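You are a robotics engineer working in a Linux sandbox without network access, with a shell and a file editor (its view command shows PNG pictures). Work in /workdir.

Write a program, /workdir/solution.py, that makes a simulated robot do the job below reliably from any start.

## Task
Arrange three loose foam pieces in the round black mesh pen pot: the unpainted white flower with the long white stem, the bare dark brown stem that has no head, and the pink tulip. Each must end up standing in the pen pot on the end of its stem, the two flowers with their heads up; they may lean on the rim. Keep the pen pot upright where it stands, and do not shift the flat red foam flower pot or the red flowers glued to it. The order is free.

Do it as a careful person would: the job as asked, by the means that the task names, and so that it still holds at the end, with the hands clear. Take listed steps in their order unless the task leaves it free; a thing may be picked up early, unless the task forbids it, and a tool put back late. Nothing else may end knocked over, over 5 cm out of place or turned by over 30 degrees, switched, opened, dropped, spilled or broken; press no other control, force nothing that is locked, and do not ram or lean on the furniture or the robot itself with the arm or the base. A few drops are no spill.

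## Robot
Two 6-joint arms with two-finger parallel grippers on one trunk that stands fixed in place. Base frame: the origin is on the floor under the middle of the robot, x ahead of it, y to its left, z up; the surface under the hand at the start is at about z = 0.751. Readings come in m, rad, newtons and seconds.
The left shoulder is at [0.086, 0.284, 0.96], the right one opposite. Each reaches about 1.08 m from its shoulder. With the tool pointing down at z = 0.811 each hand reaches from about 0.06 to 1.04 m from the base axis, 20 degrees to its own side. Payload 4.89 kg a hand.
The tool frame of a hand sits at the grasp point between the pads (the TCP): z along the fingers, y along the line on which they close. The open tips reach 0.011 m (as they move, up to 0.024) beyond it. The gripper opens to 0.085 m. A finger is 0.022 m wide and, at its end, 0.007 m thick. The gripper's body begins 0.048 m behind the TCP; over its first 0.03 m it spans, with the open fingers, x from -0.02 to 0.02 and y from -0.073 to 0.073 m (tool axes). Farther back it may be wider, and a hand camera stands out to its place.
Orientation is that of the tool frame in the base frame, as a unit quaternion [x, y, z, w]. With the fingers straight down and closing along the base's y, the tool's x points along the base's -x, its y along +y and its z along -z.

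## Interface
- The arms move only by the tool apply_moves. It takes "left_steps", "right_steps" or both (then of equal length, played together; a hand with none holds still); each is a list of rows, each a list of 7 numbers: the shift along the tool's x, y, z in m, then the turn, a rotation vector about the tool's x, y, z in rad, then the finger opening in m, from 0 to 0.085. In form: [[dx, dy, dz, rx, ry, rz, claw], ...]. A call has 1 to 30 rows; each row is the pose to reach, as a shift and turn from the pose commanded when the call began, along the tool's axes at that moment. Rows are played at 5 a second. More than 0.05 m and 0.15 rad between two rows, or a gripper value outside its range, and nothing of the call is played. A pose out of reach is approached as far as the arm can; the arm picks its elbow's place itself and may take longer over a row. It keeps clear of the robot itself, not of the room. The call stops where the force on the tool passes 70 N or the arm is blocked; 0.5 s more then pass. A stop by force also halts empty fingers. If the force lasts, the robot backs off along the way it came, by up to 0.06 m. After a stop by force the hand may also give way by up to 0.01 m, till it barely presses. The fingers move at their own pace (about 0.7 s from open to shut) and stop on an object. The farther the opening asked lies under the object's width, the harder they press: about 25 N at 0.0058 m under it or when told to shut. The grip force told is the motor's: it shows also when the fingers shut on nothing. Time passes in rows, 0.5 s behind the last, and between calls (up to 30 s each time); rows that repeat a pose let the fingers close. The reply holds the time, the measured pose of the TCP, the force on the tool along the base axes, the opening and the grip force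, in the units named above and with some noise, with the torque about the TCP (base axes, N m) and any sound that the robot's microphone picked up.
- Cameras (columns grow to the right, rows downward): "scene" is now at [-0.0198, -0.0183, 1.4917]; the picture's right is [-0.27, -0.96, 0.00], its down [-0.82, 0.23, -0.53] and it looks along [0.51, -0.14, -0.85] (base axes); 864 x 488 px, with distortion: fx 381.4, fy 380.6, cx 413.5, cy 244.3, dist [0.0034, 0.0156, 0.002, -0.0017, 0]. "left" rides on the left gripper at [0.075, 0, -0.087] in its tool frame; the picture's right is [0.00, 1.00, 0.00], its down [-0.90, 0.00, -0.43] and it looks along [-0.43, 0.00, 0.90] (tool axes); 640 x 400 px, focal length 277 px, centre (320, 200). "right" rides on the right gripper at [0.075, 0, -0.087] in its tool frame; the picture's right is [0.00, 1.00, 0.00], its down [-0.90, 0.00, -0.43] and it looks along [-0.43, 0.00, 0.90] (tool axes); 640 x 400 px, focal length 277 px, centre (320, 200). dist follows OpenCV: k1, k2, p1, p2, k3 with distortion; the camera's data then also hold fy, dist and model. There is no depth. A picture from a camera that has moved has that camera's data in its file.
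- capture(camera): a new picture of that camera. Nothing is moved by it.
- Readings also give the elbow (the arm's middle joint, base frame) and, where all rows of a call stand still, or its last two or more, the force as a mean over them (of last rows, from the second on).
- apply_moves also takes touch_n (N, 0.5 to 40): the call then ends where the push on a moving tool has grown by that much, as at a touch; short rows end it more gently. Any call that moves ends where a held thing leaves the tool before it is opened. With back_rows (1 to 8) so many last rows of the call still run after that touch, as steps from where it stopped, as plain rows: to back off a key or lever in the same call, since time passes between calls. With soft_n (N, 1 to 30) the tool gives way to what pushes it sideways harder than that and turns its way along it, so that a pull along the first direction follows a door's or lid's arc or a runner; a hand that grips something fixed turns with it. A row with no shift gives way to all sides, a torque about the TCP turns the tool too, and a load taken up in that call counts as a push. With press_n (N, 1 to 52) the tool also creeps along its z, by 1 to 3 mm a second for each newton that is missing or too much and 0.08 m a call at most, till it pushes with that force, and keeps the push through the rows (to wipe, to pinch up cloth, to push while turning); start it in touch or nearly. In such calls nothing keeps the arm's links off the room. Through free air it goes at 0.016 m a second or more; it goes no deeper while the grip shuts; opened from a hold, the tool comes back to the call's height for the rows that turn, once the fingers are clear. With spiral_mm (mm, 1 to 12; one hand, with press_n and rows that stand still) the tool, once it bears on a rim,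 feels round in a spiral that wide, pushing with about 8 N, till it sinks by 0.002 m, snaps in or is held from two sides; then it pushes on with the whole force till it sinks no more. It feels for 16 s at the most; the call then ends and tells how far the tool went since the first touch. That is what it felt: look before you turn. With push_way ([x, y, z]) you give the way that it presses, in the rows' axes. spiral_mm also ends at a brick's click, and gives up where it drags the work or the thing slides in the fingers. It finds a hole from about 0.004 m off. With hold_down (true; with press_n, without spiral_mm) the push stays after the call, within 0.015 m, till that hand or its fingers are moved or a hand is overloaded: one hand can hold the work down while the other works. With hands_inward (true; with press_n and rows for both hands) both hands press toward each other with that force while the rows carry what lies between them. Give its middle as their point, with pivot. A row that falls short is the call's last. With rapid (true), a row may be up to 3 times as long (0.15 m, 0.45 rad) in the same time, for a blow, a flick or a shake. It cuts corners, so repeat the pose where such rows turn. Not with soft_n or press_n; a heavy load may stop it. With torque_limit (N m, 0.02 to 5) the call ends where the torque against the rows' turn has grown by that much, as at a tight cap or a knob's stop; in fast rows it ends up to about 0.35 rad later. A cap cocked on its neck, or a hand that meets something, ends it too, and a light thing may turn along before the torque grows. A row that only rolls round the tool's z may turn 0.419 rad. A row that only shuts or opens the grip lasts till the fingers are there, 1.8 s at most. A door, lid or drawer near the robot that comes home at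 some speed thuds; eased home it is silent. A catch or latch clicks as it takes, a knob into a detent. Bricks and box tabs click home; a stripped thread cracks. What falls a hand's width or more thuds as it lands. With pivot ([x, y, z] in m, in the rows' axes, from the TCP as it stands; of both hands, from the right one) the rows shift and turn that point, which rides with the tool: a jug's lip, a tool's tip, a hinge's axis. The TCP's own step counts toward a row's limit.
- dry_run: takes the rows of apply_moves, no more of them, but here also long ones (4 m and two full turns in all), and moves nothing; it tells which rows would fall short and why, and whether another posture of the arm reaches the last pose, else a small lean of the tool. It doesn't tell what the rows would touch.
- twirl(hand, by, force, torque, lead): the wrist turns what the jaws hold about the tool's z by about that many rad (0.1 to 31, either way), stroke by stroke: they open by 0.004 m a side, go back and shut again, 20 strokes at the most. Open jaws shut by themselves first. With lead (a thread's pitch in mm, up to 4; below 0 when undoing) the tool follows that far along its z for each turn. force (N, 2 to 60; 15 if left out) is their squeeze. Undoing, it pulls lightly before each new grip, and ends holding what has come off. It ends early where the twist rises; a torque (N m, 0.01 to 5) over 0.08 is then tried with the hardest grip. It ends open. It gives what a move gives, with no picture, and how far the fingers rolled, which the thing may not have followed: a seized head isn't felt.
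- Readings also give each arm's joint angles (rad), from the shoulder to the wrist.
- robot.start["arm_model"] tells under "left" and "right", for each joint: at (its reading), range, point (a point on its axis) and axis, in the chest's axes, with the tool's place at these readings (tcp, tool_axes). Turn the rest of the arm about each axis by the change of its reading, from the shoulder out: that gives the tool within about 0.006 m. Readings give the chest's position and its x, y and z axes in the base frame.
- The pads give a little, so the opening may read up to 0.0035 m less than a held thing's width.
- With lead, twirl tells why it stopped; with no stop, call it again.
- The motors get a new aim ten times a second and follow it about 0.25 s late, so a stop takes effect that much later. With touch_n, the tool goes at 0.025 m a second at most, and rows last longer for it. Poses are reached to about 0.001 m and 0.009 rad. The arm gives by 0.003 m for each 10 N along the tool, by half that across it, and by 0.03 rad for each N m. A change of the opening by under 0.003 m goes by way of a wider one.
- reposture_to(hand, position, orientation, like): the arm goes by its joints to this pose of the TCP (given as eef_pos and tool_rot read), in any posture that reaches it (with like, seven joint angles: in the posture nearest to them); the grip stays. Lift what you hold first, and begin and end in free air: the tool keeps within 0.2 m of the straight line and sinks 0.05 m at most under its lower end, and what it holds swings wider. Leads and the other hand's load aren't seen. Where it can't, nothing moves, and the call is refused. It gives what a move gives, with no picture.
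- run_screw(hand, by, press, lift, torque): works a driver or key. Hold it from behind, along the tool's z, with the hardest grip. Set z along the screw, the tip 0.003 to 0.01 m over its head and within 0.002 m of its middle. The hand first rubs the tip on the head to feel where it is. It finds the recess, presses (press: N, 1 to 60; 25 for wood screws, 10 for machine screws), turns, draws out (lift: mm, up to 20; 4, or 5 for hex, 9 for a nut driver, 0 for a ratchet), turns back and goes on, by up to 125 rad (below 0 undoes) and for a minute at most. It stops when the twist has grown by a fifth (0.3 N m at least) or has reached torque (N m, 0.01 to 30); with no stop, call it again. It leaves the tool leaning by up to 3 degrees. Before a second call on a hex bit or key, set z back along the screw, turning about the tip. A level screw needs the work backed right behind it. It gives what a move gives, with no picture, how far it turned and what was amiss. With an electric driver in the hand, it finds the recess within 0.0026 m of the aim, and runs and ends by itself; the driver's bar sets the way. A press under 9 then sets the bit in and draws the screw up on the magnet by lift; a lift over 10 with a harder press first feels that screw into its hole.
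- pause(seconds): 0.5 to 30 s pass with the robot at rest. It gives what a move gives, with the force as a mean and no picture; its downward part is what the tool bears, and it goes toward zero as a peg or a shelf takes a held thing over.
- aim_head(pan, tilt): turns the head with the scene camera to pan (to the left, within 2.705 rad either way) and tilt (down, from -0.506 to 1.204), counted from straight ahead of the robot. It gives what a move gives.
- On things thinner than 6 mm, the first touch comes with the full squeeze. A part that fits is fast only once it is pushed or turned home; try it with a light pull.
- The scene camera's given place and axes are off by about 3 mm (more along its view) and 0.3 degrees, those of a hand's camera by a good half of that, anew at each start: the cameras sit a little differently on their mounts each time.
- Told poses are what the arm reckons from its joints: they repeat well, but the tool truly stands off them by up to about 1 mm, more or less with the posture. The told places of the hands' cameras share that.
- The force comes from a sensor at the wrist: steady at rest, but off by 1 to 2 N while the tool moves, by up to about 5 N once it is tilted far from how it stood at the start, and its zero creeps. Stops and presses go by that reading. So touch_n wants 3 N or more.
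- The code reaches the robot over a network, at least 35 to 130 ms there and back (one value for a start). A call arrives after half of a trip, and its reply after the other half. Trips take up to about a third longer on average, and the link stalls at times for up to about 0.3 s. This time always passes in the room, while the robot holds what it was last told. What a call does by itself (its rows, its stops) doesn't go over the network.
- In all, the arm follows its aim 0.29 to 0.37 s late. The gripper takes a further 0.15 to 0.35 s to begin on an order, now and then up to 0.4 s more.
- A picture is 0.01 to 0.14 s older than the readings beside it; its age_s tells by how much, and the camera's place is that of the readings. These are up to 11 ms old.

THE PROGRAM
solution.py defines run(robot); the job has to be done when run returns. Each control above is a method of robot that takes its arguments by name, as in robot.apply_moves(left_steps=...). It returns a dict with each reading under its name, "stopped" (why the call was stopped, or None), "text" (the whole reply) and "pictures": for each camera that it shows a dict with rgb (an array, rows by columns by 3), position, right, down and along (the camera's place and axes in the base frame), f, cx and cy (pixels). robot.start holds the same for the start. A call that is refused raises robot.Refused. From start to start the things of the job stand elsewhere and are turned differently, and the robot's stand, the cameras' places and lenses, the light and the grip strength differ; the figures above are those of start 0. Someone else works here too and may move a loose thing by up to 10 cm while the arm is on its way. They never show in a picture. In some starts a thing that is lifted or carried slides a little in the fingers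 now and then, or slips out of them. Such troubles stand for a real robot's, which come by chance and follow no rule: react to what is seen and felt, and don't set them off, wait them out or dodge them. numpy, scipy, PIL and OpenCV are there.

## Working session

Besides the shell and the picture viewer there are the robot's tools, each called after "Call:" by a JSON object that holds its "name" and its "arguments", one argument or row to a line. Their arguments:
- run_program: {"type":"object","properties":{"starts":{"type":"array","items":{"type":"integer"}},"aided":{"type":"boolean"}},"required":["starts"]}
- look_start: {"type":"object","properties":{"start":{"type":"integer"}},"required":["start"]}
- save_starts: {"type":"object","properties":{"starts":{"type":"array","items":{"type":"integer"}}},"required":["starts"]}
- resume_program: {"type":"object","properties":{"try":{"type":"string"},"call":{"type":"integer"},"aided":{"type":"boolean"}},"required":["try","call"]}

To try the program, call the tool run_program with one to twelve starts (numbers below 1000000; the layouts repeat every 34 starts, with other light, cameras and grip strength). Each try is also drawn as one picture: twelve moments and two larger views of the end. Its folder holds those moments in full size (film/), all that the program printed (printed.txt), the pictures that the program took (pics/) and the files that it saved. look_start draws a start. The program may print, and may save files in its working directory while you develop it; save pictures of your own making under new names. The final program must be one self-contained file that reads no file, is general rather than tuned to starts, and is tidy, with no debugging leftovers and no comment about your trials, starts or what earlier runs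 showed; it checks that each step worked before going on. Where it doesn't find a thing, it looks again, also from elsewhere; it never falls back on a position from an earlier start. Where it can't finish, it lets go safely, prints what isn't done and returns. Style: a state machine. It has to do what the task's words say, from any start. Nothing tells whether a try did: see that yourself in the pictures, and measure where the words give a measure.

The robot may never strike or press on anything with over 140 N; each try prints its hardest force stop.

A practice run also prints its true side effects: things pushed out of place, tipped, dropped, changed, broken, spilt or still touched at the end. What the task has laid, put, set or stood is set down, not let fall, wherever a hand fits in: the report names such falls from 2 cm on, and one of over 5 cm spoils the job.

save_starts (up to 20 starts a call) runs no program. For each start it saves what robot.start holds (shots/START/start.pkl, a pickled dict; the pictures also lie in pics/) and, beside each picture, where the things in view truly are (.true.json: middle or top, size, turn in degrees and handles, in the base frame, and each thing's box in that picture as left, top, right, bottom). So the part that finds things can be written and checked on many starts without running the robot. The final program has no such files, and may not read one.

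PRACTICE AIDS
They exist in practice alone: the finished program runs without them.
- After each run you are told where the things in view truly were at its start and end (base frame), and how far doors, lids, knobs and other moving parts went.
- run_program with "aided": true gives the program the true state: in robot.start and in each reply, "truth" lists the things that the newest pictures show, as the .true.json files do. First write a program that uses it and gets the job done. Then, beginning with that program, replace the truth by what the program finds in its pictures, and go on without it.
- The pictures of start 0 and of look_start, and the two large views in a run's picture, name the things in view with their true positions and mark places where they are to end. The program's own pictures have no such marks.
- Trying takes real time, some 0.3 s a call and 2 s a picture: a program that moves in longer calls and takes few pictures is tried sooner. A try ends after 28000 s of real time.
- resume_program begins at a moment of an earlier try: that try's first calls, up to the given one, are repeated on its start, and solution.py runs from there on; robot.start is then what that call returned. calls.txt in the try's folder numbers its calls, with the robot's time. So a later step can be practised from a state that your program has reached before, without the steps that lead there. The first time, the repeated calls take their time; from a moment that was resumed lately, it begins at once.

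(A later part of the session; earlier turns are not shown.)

```bash
cd /workdir; wc -l dev/p*.py; cat dev/build.sh; cat dev/p1_base.py dev/p2_vision.py
```

```text
  271 dev/p1_base.py
  364 dev/p2_vision.py
  134 dev/p3_arms.py
  329 dev/p4_plan.py
  374 dev/p5_job.py
 1472 total
cd /workdir/dev; cat p[1-5]_*.py > ../solution.py; [ "$1" = final ] || cat tracing.txt >> ../solution.py; python3 -c "import sys;sys.dont_write_bytecode=True;sys.path.insert(0,'..');import solution"; wc -l ../solution.py
"""Stand a pink tulip, a white flower and a bare brown stem in a mesh pen pot.

Each piece is found by fitting its outline to the pictures and is gripped gently by
its stem. Over the pot the free hand's camera measures how it sits in the fingers.
It is then lowered beside the pieces already there, leant on the rim and let go.
The state machine is the class Job at the end of the file.

Lengths are in m, angles in rad, and a pose is a 4 x 4 matrix (or a stack of them).
"""
from collections import namedtuple
from contextlib import contextmanager
from dataclasses import dataclass, field
from enum import Enum, auto
from itertools import product

import cv2
import numpy as np
from numpy.linalg import inv, norm
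from scipy.spatial.transform import Rotation

SIDES = ("left", "right")
X, Y, Z = np.eye(3)

TABLE = 0.750
CLUTTER_TOP = TABLE + 0.105
POT_FLOOR = TABLE + 0.004
POT_RIM = TABLE + 0.098
POT_INSIDE = 0.037
POT_OUTSIDE = 0.040

WIDE_OPEN = 0.085
FINGER_HALF_WIDTH = 0.011

RANDOM = np.random.default_rng(0)


# ---------------------------------------------------------------------- geometry

def unit(v):
    return v / np.maximum(norm(v, axis=-1, keepdims=True), 1e-12)


def dot(a, b):
    return np.sum(a * b, axis=-1)


def heading(angle):
    """Level unit vector at this angle from the x axis."""
    return np.stack([np.cos(angle), np.sin(angle), np.zeros_like(angle)], -1)


def rotation(vector):
    vector = np.asarray(vector, float)
    return Rotation.from_rotvec(vector.reshape(-1, 3)).as_matrix().reshape(*vector.shape, 3)


def turn_of(poses):
    """Rotation vector of each pose."""
    turns = Rotation.from_matrix(poses[..., :3, :3].reshape(-1, 3, 3)).as_rotvec()
    return turns.reshape(*poses.shape[:-2], 3)


def pose_of(axes, place=(0, 0, 0)):
    place = np.asarray(place, float)
    poses = np.zeros(np.broadcast_shapes(axes.shape[:-2], place.shape[:-1]) + (4, 4))
    poses[..., :3, :3], poses[..., :3, 3], poses[..., 3, 3] = axes, place, 1
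    return poses


def shift(by):
    return pose_of(np.eye(3), by)


def carry(poses, points):
    """Points (n, 3) given in the frame of each pose, as (..., n, 3) in the outer frame."""
    return points @ np.swapaxes(poses[..., :3, :3], -1, -2) + poses[..., None, :3, 3]


def between(start, end, step=0.04, turn=0.11):
    """Evenly spaced poses from just after start up to end."""
    change = inv(start) @ end
    slide, twist = change[:3, 3], turn_of(change)
    count = int(max(norm(slide) / step, norm(twist) / turn)) + 1
    share = np.arange(1, count + 1)[:, None] / count
    return start @ pose_of(rotation(share * twist), share * slide)


def through(poses, step=0.04, turn=0.11):
    """A finely spaced path that starts after the first pose and visits the others."""
    return np.concatenate([between(a, b, step, turn) for a, b in zip(poses, poses[1:])])


class Balls(namedtuple("Balls", "centres radii")):
    """A solid as a union of balls: centres (..., n, 3) and radii (n)."""

    def part(self, which):
        return Balls(self.centres[..., which, :], self.radii[which])

    def at(self, poses):
        return Balls(carry(poses, self.centres), self.radii)

    @staticmethod
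    def union(solids):
        return Balls(np.concatenate([s.centres for s in solids], -2),
                     np.concatenate([s.radii for s in solids]))

    def lowest(self):
        return np.min(self.centres[..., 2] - self.radii, -1)

    def gap(self, other):
        a, b = self.centres.astype(np.float32), other.centres.astype(np.float32)
        squares = a @ np.swapaxes(-2 * b, -1, -2)
        squares += dot(a, a)[..., :, None]
        squares += dot(b, b)[..., None, :]
        apart = np.sqrt(np.abs(squares)) - other.radii.astype(np.float32)
        return np.min(apart.min(-1) - self.radii, -1)

    def gap_to_pot(self, pot):
        beside = norm(self.centres[..., :2] - pot[:2], axis=-1) - POT_OUTSIDE
        above = self.centres[..., 2] - POT_RIM
        outside = np.hypot(np.maximum(beside, 0), np.maximum(above, 0))
        return np.min(outside + np.minimum(np.maximum(beside, above), 0) - self.radii, -1)


def climb(score, spread, rounds=14, crowd=160):
    """Maximise score(steps) near the zero step by the cross-entropy method."""
    spread = np.asarray(spread, float)
    middle, scatter = np.zeros(len(spread)), np.eye(len(spread))
    for number in range(rounds):
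        tried = RANDOM.multivariate_normal(middle, scatter, crowd * (3 if number < 2 else 1))
        best = tried[np.argsort(-score(tried * spread))[:crowd // 8]]
        scatter = 0.25 * scatter + 0.75 * (best - middle).T @ (best - middle) / len(best)
        middle = best.mean(0)
    return middle * spread


# ------------------------------------------------------------------------ shapes

PALE, PAINT, PINK, ROSY, MESH, WOOD = range(6)    # the colour cues of a View
FOOT, TOP, STALK, WEAKEST = range(4)              # the parts of an outline; see match_piece
FLIPS = pose_of(rotation(np.pi * np.array([0 * Z, Z, X, Y])))    # the last two: face down


class Shape:
    """A flat foam cut-out: x runs from foot to top, z out of the front face.

    It is given in mm: the stem as rows of (x, y, width), the head as a polygon, and the
    places for a grip as values of x.
    """

    def __init__(self, name, stem, thickness, front, grips, head=(), head_cue=PALE):
        self.name, self.front, self.head_cue = name, front, head_cue
        self.stem = np.array(stem) / 1000
        self.head = np.array([(x, y, 0) for x, y in head]).reshape(-1, 3) / 1000
        self.thickness = thickness / 1000
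        self.grips = np.array(grips) / 1000
        first, last = self.stem[[0, -1], 0]
        self.stations = np.linspace(first, last, round((last - first) / 0.01) + 1)
        self.spine = self.middle(self.stations)
        self.symmetries = FLIPS[:1] if len(head) else FLIPS[[0, 3]]
        self.ends = [(first, -self.tangent(first), FOOT)]
        if not len(head):
            self.ends.append((last, self.tangent(last), TOP))
        self.balls = self._fill()
        self.outline = self._trace()

    def middle(self, x):
        return np.stack([x, np.interp(x, *self.stem[:, :2].T), np.zeros_like(x)], -1)

    def width(self, x):
        return np.interp(x, *self.stem[:, ::2].T)

    def tangent(self, x):
        ends = np.clip([x - 0.012, x + 0.012], *self.stem[[0, -1], 0])
        return unit(self.middle(ends[1]) - self.middle(ends[0]))

    def stance(self):
        """The pose with the foot at the origin, the lower stem upright and its bend toward x."""
        up = unit(self.spine[11] - self.spine[0])
        across = unit(np.cross(up, self.spine[-1] - self.spine[0]))
        return inv(pose_of(np.c_[np.cross(across, up), across, up], self.spine[0]))

    def _fill(self):
        stalk = Balls(self.spine, self.width(self.stations) / 2)
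        if not len(self.head):
            return stalk
        centre = (self.head.min(0) + self.head.max(0)) / 2
        ring = np.vstack([centre + 0.7 * (self.head[::2] - centre), centre])
        return Balls.union([stalk, Balls(ring, np.full(len(ring), 0.013))])

    def _trace(self):
        """Outline samples: points, outward normals, room behind the edge, weights, parts.

        Each side of the stalk is four stretches, which are numbered from STALK on.
        """
        samples, stations = [], self.stations[1:-1]
        for (index, x), side in product(enumerate(stations), (0, 1)):
            out = (-1) ** side * np.cross(Z, self.tangent(x))
            stretch = STALK + 4 * side + 4 * index // len(stations)
            samples.append((self.middle(x) + out * self.width(x) / 2, out, self.width(x), 1, stretch))
        for a, b in zip(self.head, self.head[1:]):
            count = int(norm(b - a) / 0.014) + 1
            for share in (np.arange(count) + 0.5) / count:
                samples.append((a + share * (b - a), np.cross(Z, unit(b - a)), 0.012, 0.7, TOP))
        return [np.array(column) for column in zip(*samples)]

    def probes(self, eye, focal):
        """Point pairs that straddle the edges which show from this eye (shape's frame).

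        Returns inner points, outer points, the cue that should be stronger at the inner
        one, weights and parts. A face that is only a pixel or two wide counts less.
        """
        face_cue = self.front if eye[2] > 0 else PALE
        groups = [*self._side_probes(eye, focal, face_cue), *self._end_probes(eye, focal, face_cue)]
        edges, reaches, cues, bands, weights, parts = (np.concatenate(column) for column in zip(*groups))
        weights = weights * np.clip(bands * focal / norm(eye - edges, axis=1) / 3 - 0.4, 0, 1)
        return [column[weights > 0] for column in (edges - reaches, edges + reaches, cues, weights, parts)]

    def _side_probes(self, eye, focal, face_cue):
        points, normals, room, weights, parts = self.outline
        face_cues, flank_cues = (np.where(parts == TOP, self.head_cue, cue) for cue in (face_cue, PALE))
        plain = face_cues == flank_cues
        points = points + np.copysign(self.thickness / 2, eye[2]) * Z
        rays = eye - points
        across = unit(np.cross(np.cross(Z, normals), rays))
        across *= np.where(dot(across, normals) < 0, -1, 1)[:, None]
        face = room * dot(across, normals)
        depth = self.thickness * np.abs(across[:, 2])
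        flank = depth * (dot(rays, normals) > 0)
        edges = [(plain * flank, 1, face + plain * depth, face_cues),
                 (flank, 1, ~plain * flank, flank_cues),
                 (0 * flank, -1, ~plain * flank, flank_cues)]
        for (offset, way, band, cues), share in product(edges, (0, 0.2, 0.42)):
            reach = way * np.maximum(share * band, 0.9 * norm(rays, axis=1) / focal)
            yield points + offset[:, None] * across, reach[:, None] * across, cues, band, weights, parts

    def _end_probes(self, eye, focal, face_cue):
        for x, way, part in self.ends:
            ray, width = eye - self.middle(x), self.width(x)
            aside = unit(ray - dot(ray, way) * way)
            faces = [(Z * self.thickness / 2, width, face_cue),
                     (np.cross(Z, way) * width / 2, self.thickness, PALE)]
            for (out, breadth, cue), reach in product(faces, (1.2 * norm(ray) / focal, 0.004, 0.01)):
                facing = dot(aside, unit(out))
                far_edge = cue == PALE and dot(ray, way) > 0
                edge = self.middle(x) + np.sign(-facing if far_edge else facing) * out
                yield [edge], [reach * way], [cue], [breadth * abs(facing)], [4], [part]


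TULIP = Shape(
    "pink tulip", thickness=12, front=PAINT, head_cue=PINK, grips=(-18, 10),
    stem=[(-174, 27.8, 14.5), (-130, 28.7, 15), (-85, 29, 15.5), (-55, 26.9, 16),
          (-25, 22.4, 16.5), (5, 17, 17), (35, 11, 17), (65, 5.6, 17), (83, 2.9, 17)],
    head=[(86, 12.5), (93.5, 20.6), (107, 25.1), (122, 26.3), (140, 24.5), (155, 21.5),
          (172.4, 19.1), (164.3, 10.1), (172.4, -0.4), (162, -9.4), (168, -19.6),
          (157, -28.3), (160.4, -38.8), (140, -37), (122, -34), (104, -28.6), (92, -20.5),
          (84.5, -10)])
WHITE_FLOWER = Shape(
    "white flower", thickness=10, front=PALE, grips=(30, 55, -5),
    stem=[(-166, -9.1, 13.5), (-130, -13.6, 13.5), (-100, -16, 13.5), (-70, -17.5, 13.5),
          (-40, -18.1, 13.5), (-10, -17.2, 13.5), (20, -14.8, 13.5), (50, -11.5, 13.5),
          (92, -6.4, 13.5)],
    head=[(92, 0.5), (96.5, 12.5), (104, 20), (119, 27), (134, 31.4), (148, 37), (125, 17),
          (163, 16.7), (132, 3.8), (149, 3), (168, -1.3), (131, -9.4), (146, -12),
          (165.5, -19.6), (131.6, -23), (153, -37.3), (135.5, -33), (119, -32.8),
          (104, -27.4), (93.5, -14.5)])
BROWN_STEM = Shape(
    "brown stem", thickness=10, front=PAINT, grips=(60, 80),
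    stem=[(x, 14 * (1 - (x / 110) ** 2), 14.5) for x in np.linspace(-110, 110, 13)])


# ------------------------------------------------------------------------ vision

Sighting = namedtuple("Sighting", "rating pose")
UNSEEN = Sighting(0.0, None)
GLIMPSED, RECOGNISED, CONFIRMED = 0.25, 0.34, 0.42    # ratings of a sighting
STALK_SEEN, POT_SEEN = 0.22, 0.12                     # least contrasts


def blocked(sights, body):
    """Which lines from the origin meet the body on their way; balls round the origin do not count."""
    grazing = dot(body.centres, body.centres) - body.radii ** 2
    grazing = np.sqrt(np.where(grazing > 0, grazing, np.inf))
    along = unit(sights) @ np.swapaxes(body.centres, -1, -2)
    return ((along > grazing[..., None, :]) & (along < norm(sights, axis=-1, keepdims=True) - 0.03)).any(-1)


class View:
    """A picture as maps of colour cues, with the robot's own body blanked out.

    The cues are made of logarithms and are only compared between neighbouring points,
    so exposure, shade and colour cast cancel.
    """

    def __init__(self, picture, mount_error=(0, 0, 0), body=None):
        self.axes = np.array([picture["right"], picture["down"], picture["along"]], float)
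        self.eye = np.array(picture["position"], float) + np.asarray(mount_error) @ self.axes
        self.focal = np.array([picture["f"], picture.get("fy", picture["f"])])
        self.centre = np.array([picture["cx"], picture["cy"]]) - 0.5
        self.lens = np.array(picture.get("dist", np.zeros(5)), float)
        smooth = cv2.GaussianBlur(np.asarray(picture["rgb"], np.float32), (0, 0), 0.6)
        self.colours = np.log(smooth + 6)
        red, green, blue = cv2.split(self.colours)
        light, warm, cool = (red + green + blue) / 3, red - green, blue - green
        yellow = warm / 2 - cool
        rosy = np.clip(5 * warm - 1.7, 0, 1) * np.clip((light - 3.5) / 0.6, 0, 1)
        self.cues = np.stack([
            (0.3 * green + 0.7 * blue) / 0.55,
            (np.minimum(warm + cool, 0.12) - 0.12 * light - 0.15 * np.maximum(warm, 0.45)) / 0.2,
            rosy * np.clip(cool - 0.2 * warm + 0.14, 0, 0.35) / 0.09,
            rosy * np.clip(warm + cool, 0, 0.6) / 0.25,
            (-yellow - 0.25 * light) / 0.35,
            np.clip((yellow - 0.15) / 0.2, 0, 1) * (warm < 0.55)])
        self.cues[:, [0, -1]] = np.nan
        if body is not None:
            self._blank(body)

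    def _blank(self, body, cell=4):
        rows, columns = self.cues.shape[1:]
        pixels = np.mgrid[cell / 2:columns:cell, cell / 2:rows:cell].T
        ideal = cv2.undistortPoints(((pixels - self.centre) / self.focal).reshape(-1, 1, 2),
                                    np.eye(3), self.lens)[:, 0]
        sights = np.c_[ideal, np.ones(len(ideal))] @ self.axes
        hidden = blocked(sights, body.at(shift(-self.eye))).reshape(pixels.shape[:2]).astype(np.uint8)
< truncated lines 333-343 >
...2 * x * x),
                    y * radial + p1 * (r2 + 2 * y * y) + 2 * p2 * x * y)
        (fx, fy), (cx, cy) = self.focal.tolist(), self.centre.tolist()
        return fx * x + cx, fy * y + cy

    def cue_at(self, points, cue):
        """The cue (one, or one a column) where points (a, b, 3) show; NaN out of sight."""
        rows, columns = self.cues.shape[1:]
        u, v = self.pixels(points)
        v = np.clip(v, 0, rows - 1) + np.asarray(cue, np.float32) * np.float32(rows)
        return cv2.remap(self.cues.reshape(-1, columns), u, v, cv2.INTER_LINEAR, borderValue=np.nan)

    def contrast(self, poses, inner, outer, cues, any_edge=False):
        """For each pose and pair, from -1 to 1: is the cue stronger at the inner point?

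        With any_edge, a step from an even colour to any other colour counts nearly as much.
        """
        if not len(inner):
            return np.zeros((len(poses), 0))
        found = np.tanh(self.cue_at(carry(poses, inner), cues) - self.cue_at(carry(poses, outer), cues))
        if not any_edge:
            return found
        deeper = inner + 0.002 * unit(inner - outer)
        here, there, within = (cv2.remap(self.colours, *self.pixels(carry(poses, points)), cv2.INTER_LINEAR)
                               for points in (inner, outer, deeper))
        step = norm(here - there, axis=-1) - 1.5 * norm(here - within, axis=-1)
        return np.maximum(found, 0.9 * np.tanh(step / 0.25))


def mean_shown(values, weights):
    """Weighted mean of the values that are not NaN, or NaN if too few are left."""
    shown = ~np.isnan(values)
    if weights[shown].sum() <= 0.2 * weights.sum():
        return np.nan
    return np.average(values[shown], weights=weights[shown])


def find_mount_error(picture, tool):
    """How far a hand camera sits from its told place, from the edges of the open pads."""
    (near, far), (back, tip) = (0.0443, 0.0494), (-0.0265, 0.0078)
    edges = [(y, z, way, 0) for y, way in ((near, -1), (far, 1))
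             for z in np.linspace(back + 0.002, tip - 0.002, 6)]
    edges += [(y, z, 0, way) for z, way in ((back, -1.5), (tip, 2))
              for y in np.linspace(near + 0.001, far - 0.001, 4)]
    points, reach = np.array([[(FINGER_HALF_WIDTH, side * y, z), (0, side * size * dy, size * dz)]
                              for (y, z, dy, dz), side, size
                              in product(edges, (1, -1), (0.0003, 0.001))]).swapaxes(0, 1)
    view = View(picture)

    def score(errors):
        found = view.contrast(shift(-errors @ view.axes) @ tool, points - reach, points + reach, PALE)
        return np.abs(np.nan_to_num(found)).mean(1)

    errors = np.array([climb(score, (0.0015, 0.0015, 0.0025)) for _ in range(3)])
    return errors[np.argmax(score(errors))]


def sight_piece(view, shape, centre, radius, flip):
    """Likely level poses of a shape within radius of centre and at its height, best first."""
    cell, half = 0.004, np.array([52, 14])
    ticks = np.arange(-radius - 0.2, radius + 0.2, cell)
    within = np.hypot(*np.meshgrid(ticks, ticks)) < radius

    def stencil(draw, points, *style):
        cells = np.round(carry(flip, points)[:, :2] / cell).astype(np.int32) + half
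        return draw(np.zeros(2 * half[::-1] + 1, np.float32), [cells], *style)

    line = stencil(cv2.polylines, shape.spine, False, 1)
    beyond = sum(stencil(cv2.polylines, shape.middle(x) + np.outer((0.008, 0.03), way), False, 1)
                 for x, way, _ in shape.ends)
    stalk = (line - 2 * beyond) / line.sum()
    if len(shape.head):
        head = stencil(cv2.fillPoly, shape.head, 1)
        ring = cv2.dilate(head, np.ones((5, 5))) - head
        blob = head / head.sum() - ring / ring.sum()

    found = []
    for yaw in np.radians(np.arange(0, 180, 2.5)):
        axes = rotation(yaw * Z)
        grid = centre + ticks[None, :, None] * axes[:, 0] + ticks[:, None, None] * axes[:, 1]
        strip, wood, bloom = (view.cue_at(grid, cue) for cue in
                              (shape.front if flip[2, 2] > 0 else PALE, WOOD, shape.head_cue))
        ridge = np.tanh(strip - np.maximum(np.roll(strip, 4, 0), np.roll(strip, -4, 0)))
        ridge *= 0.4 + 0.6 * np.minimum(np.roll(wood, 6, 0), np.roll(wood, -6, 0))
        ridge = np.maximum(np.nan_to_num(ridge), 0)
        bloom[np.isnan(bloom)] = np.nansum(bloom) / max(np.isfinite(bloom).sum(), 1)
        for way, turned in ((1, FLIPS[0]), (-1, FLIPS[1])):
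            response = cv2.filter2D(ridge, -1, stalk[::way, ::way])
            if len(shape.head):
                headed = np.tanh(0.5 * cv2.filter2D(bloom, -1, blob[::way, ::way]))
                response = (response + 0.3) * np.maximum(headed, 0) ** 2
            _, peak, _, (column, row) = cv2.minMaxLoc(response * within)
            found.append((peak, pose_of(axes, grid[row, column]) @ turned @ flip))

    found.sort(key=lambda entry: -entry[0])
    best = []
    for peak, pose in found:
        if peak > max(0.03, 0.6 * found[0][0]) and all(parted(shape, pose, b) > 0.03 for b in best):
            best.append(pose)
    return best[:5]


def parted(shape, pose, other):
    """The farthest that any point of the shape lies apart in two poses."""
    return norm(carry(pose, shape.balls.centres) - carry(other, shape.balls.centres), axis=-1).max(-1)


def upright(pose):
    return abs(pose[2, 0]) > 0.6


def probes_in(view, shape, pose):
    """The shape's probes for this view.

    Once it is upright, pink need not be told from red, and what is down in the pot shows badly.
    """
    inner, outer, cues, weights, parts = shape.probes(carry(inv(pose), view.eye[None])[0], view.focal[0])
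    if upright(pose):
        cues = np.where(cues == PINK, ROSY, cues)
        weights = weights * np.where(carry(pose, inner)[:, 2] < POT_RIM, 0.3 * (parts >= STALK), 1)
    return inner, outer, cues, weights, parts


def match_piece(view, shape, pose, any_edge=False):
    """The mean contrast at the foot, the top, the stalk and its weakest half; NaN out of sight."""
    inner, outer, cues, weights, parts = probes_in(view, shape, pose)
    found = view.contrast(pose[None], inner, outer, cues, any_edge)[0]
    foot, top, *stretches = (mean_shown(found[parts == n], weights[parts == n]) for n in range(STALK + 8))
    stretches = sorted(value for value in stretches if not np.isnan(value))
    weakest = np.mean(stretches[:len(stretches) // 2]) if len(stretches) > 2 else np.nan
    return np.maximum([foot, top, mean_shown(found[parts >= STALK], weights[parts >= STALK]), weakest], 0)


def rate_lying(views, shape, pose):
    """From 0 to 1, how surely all views show the whole stalk, and one the head or both ends."""
    found = np.array([match_piece(view, shape, pose) for view in views])
    foot, top = np.fmax.reduce(found, initial=0)[[FOOT, TOP]]
    stalk = np.nan_to_num(np.fmin.reduce(found[:, WEAKEST]))
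    if shape.front == PALE or pose[2, 2] < 0:
        stalk **= 2    # bare foam stands out far more than paint
    return np.sqrt(stalk * (top if len(shape.head) else min(foot, top)))


def rate_upright(views, shape, pose, end, any_edge):
    """From 0 to 1, how well the views show the stalk on average, and the best of them this end."""
    found = np.array([match_piece(view, shape, pose, any_edge) for view in views])
    stalk = np.nan_to_num(mean_shown(found[:, STALK], np.ones(len(views))))
    return np.sqrt(stalk * np.fmax.reduce(found[:, end], initial=0))


def rate_edges(views, shape, pose):
    """How well an upright shape's outline follows edges in the views, whatever their colours."""
    found = np.array([match_piece(view, shape, pose, True) for view in views])
    return np.nan_to_num(mean_shown(found, np.broadcast_to((1, 1, 4, 0), found.shape)))


def agreement(view, shape, near):
    """A function that gives the summed contrast for poses, over the probes that show at this one."""
    inner, outer, cues, weights, _ = probes_in(view, shape, near)
    shown = np.isfinite(view.contrast(near[None], inner, outer, cues)[0])
    pairs, weights = (inner[shown], outer[shown], cues[shown], upright(near)), weights[shown] / weights.sum()
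    return lambda poses: np.maximum(np.nan_to_num(view.contrast(poses, *pairs), nan=0.3), -0.2) @ weights


def fit_piece(views, shape, guess, slide, turn, pivot=(0, 0, 0), tries=2):
    """The pose near guess whose edges suit the views best.

    slide and turn are the expected errors along and about the shape's own axes.
    """
    spread = np.r_[np.broadcast_to(slide, 3), np.broadcast_to(turn, 3)] + 1e-6
    pivot = shift(pivot)

    def moved(pose, steps):
        return pose @ pivot @ pose_of(rotation(steps[..., 3:]), steps[..., :3]) @ inv(pivot)

    def scorer(around):
        judges = [agreement(view, shape, moved(guess, around)) for view in views]

        def score(steps):
            steps = around + steps
            poses = moved(guess, steps)
            return sum(judge(poses) for judge in judges) - 0.004 * dot(steps / spread, steps / spread)
        return score

    results = []
    for _ in range(tries):
        rough = climb(scorer(np.zeros(6)), spread, rounds=9)
        score = scorer(rough)
        fine = climb(score, np.minimum(spread / 2, (0.003, 0.002, 0.002, 0.08, 0.015, 0.015)),
                     rounds=9, crowd=96)
        results.append((score(fine[None])[0], rough + fine))
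    return moved(guess, max(results, key=lambda entry: entry[0])[1])


def find_lying(views, shape, centre, radius, any_face, rivals, doubted=()):
    """Search round centre for a shape that lies flat on the table or askew on other things.

    Rivals are solids that it must not be mistaken for; doubted poses have misled before.
    """
    beds = [(TABLE + shape.thickness / 2, (0.005, 0.004, 0), (0, 0, 0.03), 1.0),
            (TABLE + 0.048, (0.006, 0.006, 0.01), (0.3, 0.06, 0.04), 0.92)]
    if any_face:
        beds.append((TABLE + 0.025, (0.008, 0.008, 0.012), (0.3, 0.15, 0.05), 0.92))
    best, eye = UNSEEN, views[-1].eye
    rivals = Balls(rivals.centres - eye, rivals.radii + 0.005)
    for (height, slide, turn, weight), flip in product(beds, FLIPS[[0, 2][:1 + any_face]]):
        for guess in sight_piece(views[-1], shape, np.r_[centre[:2], height], radius, flip):
            pose = fit_piece(views, shape, guess, slide, turn, tries=len(views))
            doubts = sum(norm((pose - other)[:2, 3]) < 0.05 for other in doubted)
            rating = weight * 0.75 ** doubts * rate_lying(views, shape, pose)
            if rating > best.rating and blocked(2 * (carry(pose, shape.spine) - eye), rivals).mean() < 0.6:
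                best = Sighting(rating, pose)
    return best


def fit_held(views, shape, guess, station):
    """The pose of a gripped shape, which can slide and swivel between the pads."""
    fits = {slack: fit_piece(views, shape, guess, (0.005 * slack ** 0.5, 0.0008, 0.002 * slack ** 0.5),
                             (0.05, 0.06 * slack, 0.015), shape.middle(station), tries=3)
            for slack in (1, 4, 10)}
    return fits[max(fits, key=lambda slack: rate_edges(views, shape, fits[slack]) - 0.01 * np.log(slack))]


def lower_end(shape, pose):
    """The end that the shape would stand on: its middle and which part it is."""
    foot, top = carry(pose, shape.spine[[0, -1]])
    return (top, TOP) if top[2] < foot[2] and not len(shape.head) else (foot, FOOT)


def find_standing(views, shape, guess, pot):
    """Search for a shape that has settled in the pot, ever farther from where it was left."""
    foot, lower = lower_end(shape, guess)
    upper, pivot = (TOP, shape.spine[8]) if lower == FOOT else (FOOT, shape.spine[-9])
    best, closest = UNSEEN, 0
    for attempt in range(30):
        wild = min(attempt / 12, 1)
        swing = shift(pot) @ pose_of(rotation(RANDOM.normal(0, 0.05 * attempt) * Z)) @ shift(-pot)
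        along = unit(guess[:3, 3] - foot)
        sink = rotation(unit(np.cross(Z, along)) * wild * RANDOM.uniform() * (0.65 - np.arccos(along[2])))
        twist = rotation(RANDOM.normal(0, 0.7 * wild) * along)
        start = swing @ shift(foot) @ pose_of(sink @ twist) @ shift(-foot) @ guess
        pose = fit_piece(views, shape, start, (0.005, 0.006, 0.006), (0.3, 0.08, 0.08), pivot, tries=1)
        pose = fit_piece(views, shape, pose, (0.008, 0.002, 0.002), (0.3, 0.02, 0.02), pivot, tries=1)
        rating = rate_upright(views, shape, pose, upper, any_edge=False)
        closeness = rating + 2 * rate_edges(views, shape, pose)
        if closeness > closest:
            best, closest = Sighting(rating, pose), closeness
        if attempt >= 5 and best.rating > max(0.7 - 0.015 * attempt, 0.5):
            break
    return best


def pot_contrast(view, places):
    """Contrast at the edge of the pot's dark floor and on both sides of its rim."""
    ring = heading(np.linspace(0, 2 * np.pi, 28, endpoint=False))
    rim = (POT_OUTSIDE - 0.0012, POT_RIM - TABLE - 0.002)
    pairs = [((POT_OUTSIDE - reach, 0.003), (POT_OUTSIDE + 0.001 + reach, 0.003))
             for reach in (0.001, 0.004, 0.009)]
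    pairs += [(rim, (rim[0] + reach, rim[1])) for reach in (-0.005, 0.003, 0.007)]
    inner, outer = (np.concatenate([radius * ring + height * Z for radius, height in side])
                    for side in zip(*pairs))
    return view.contrast(shift(places), inner, outer, MESH)


def match_pot(view, place):
    found = pot_contrast(view, place[None])[0]
    return np.nan_to_num(mean_shown(found, np.ones(len(found))))


def fit_pot(views, guess, slide):
    def score(steps):
        places = guess + steps @ [X, Y]
        return sum(np.nan_to_num(pot_contrast(view, places)).mean(1) for view in views)
    return guess + climb(score, (slide, slide), rounds=8, crowd=64) @ [X, Y]


def sight_pot(view, centre, radius):
    """Likely places of the pot within radius of centre, best first."""
    ticks = np.arange(-radius, radius, 0.006)
    grid = np.stack(np.meshgrid(centre[0] + ticks, centre[1] + ticks, TABLE), -1)[:, :, 0]
    scores = np.concatenate([np.nan_to_num(pot_contrast(view, row)).mean(1) for row in grid])
    places, best = grid.reshape(-1, 3), []
    while len(best) < 3 and scores.max() > POT_SEEN:
        best.append(fit_pot([view], places[np.argmax(scores)], 0.004))
        scores[norm(places - best[-1], axis=1) < 0.06] = 0
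    return sorted(best, key=lambda place: -match_pot(view, place))


def find_pot_near(views, guess):
    """The pot's place at or near the guess, or None unless all the views show it."""
    places = [fit_pot(views, place, 0.004) for place in [guess, *sight_pot(views[-1], guess, 0.13)]]
    scores = np.array([min(match_pot(view, place) for view in views) for place in places])
    scores[0] *= 1.3
    return places[scores.argmax()] if scores.max() > POT_SEEN else None


def pot_points(place):
    ring = place + POT_OUTSIDE * heading(np.arange(4) * np.pi / 2)
    return np.r_[ring, ring + (POT_RIM - TABLE) * Z]
```

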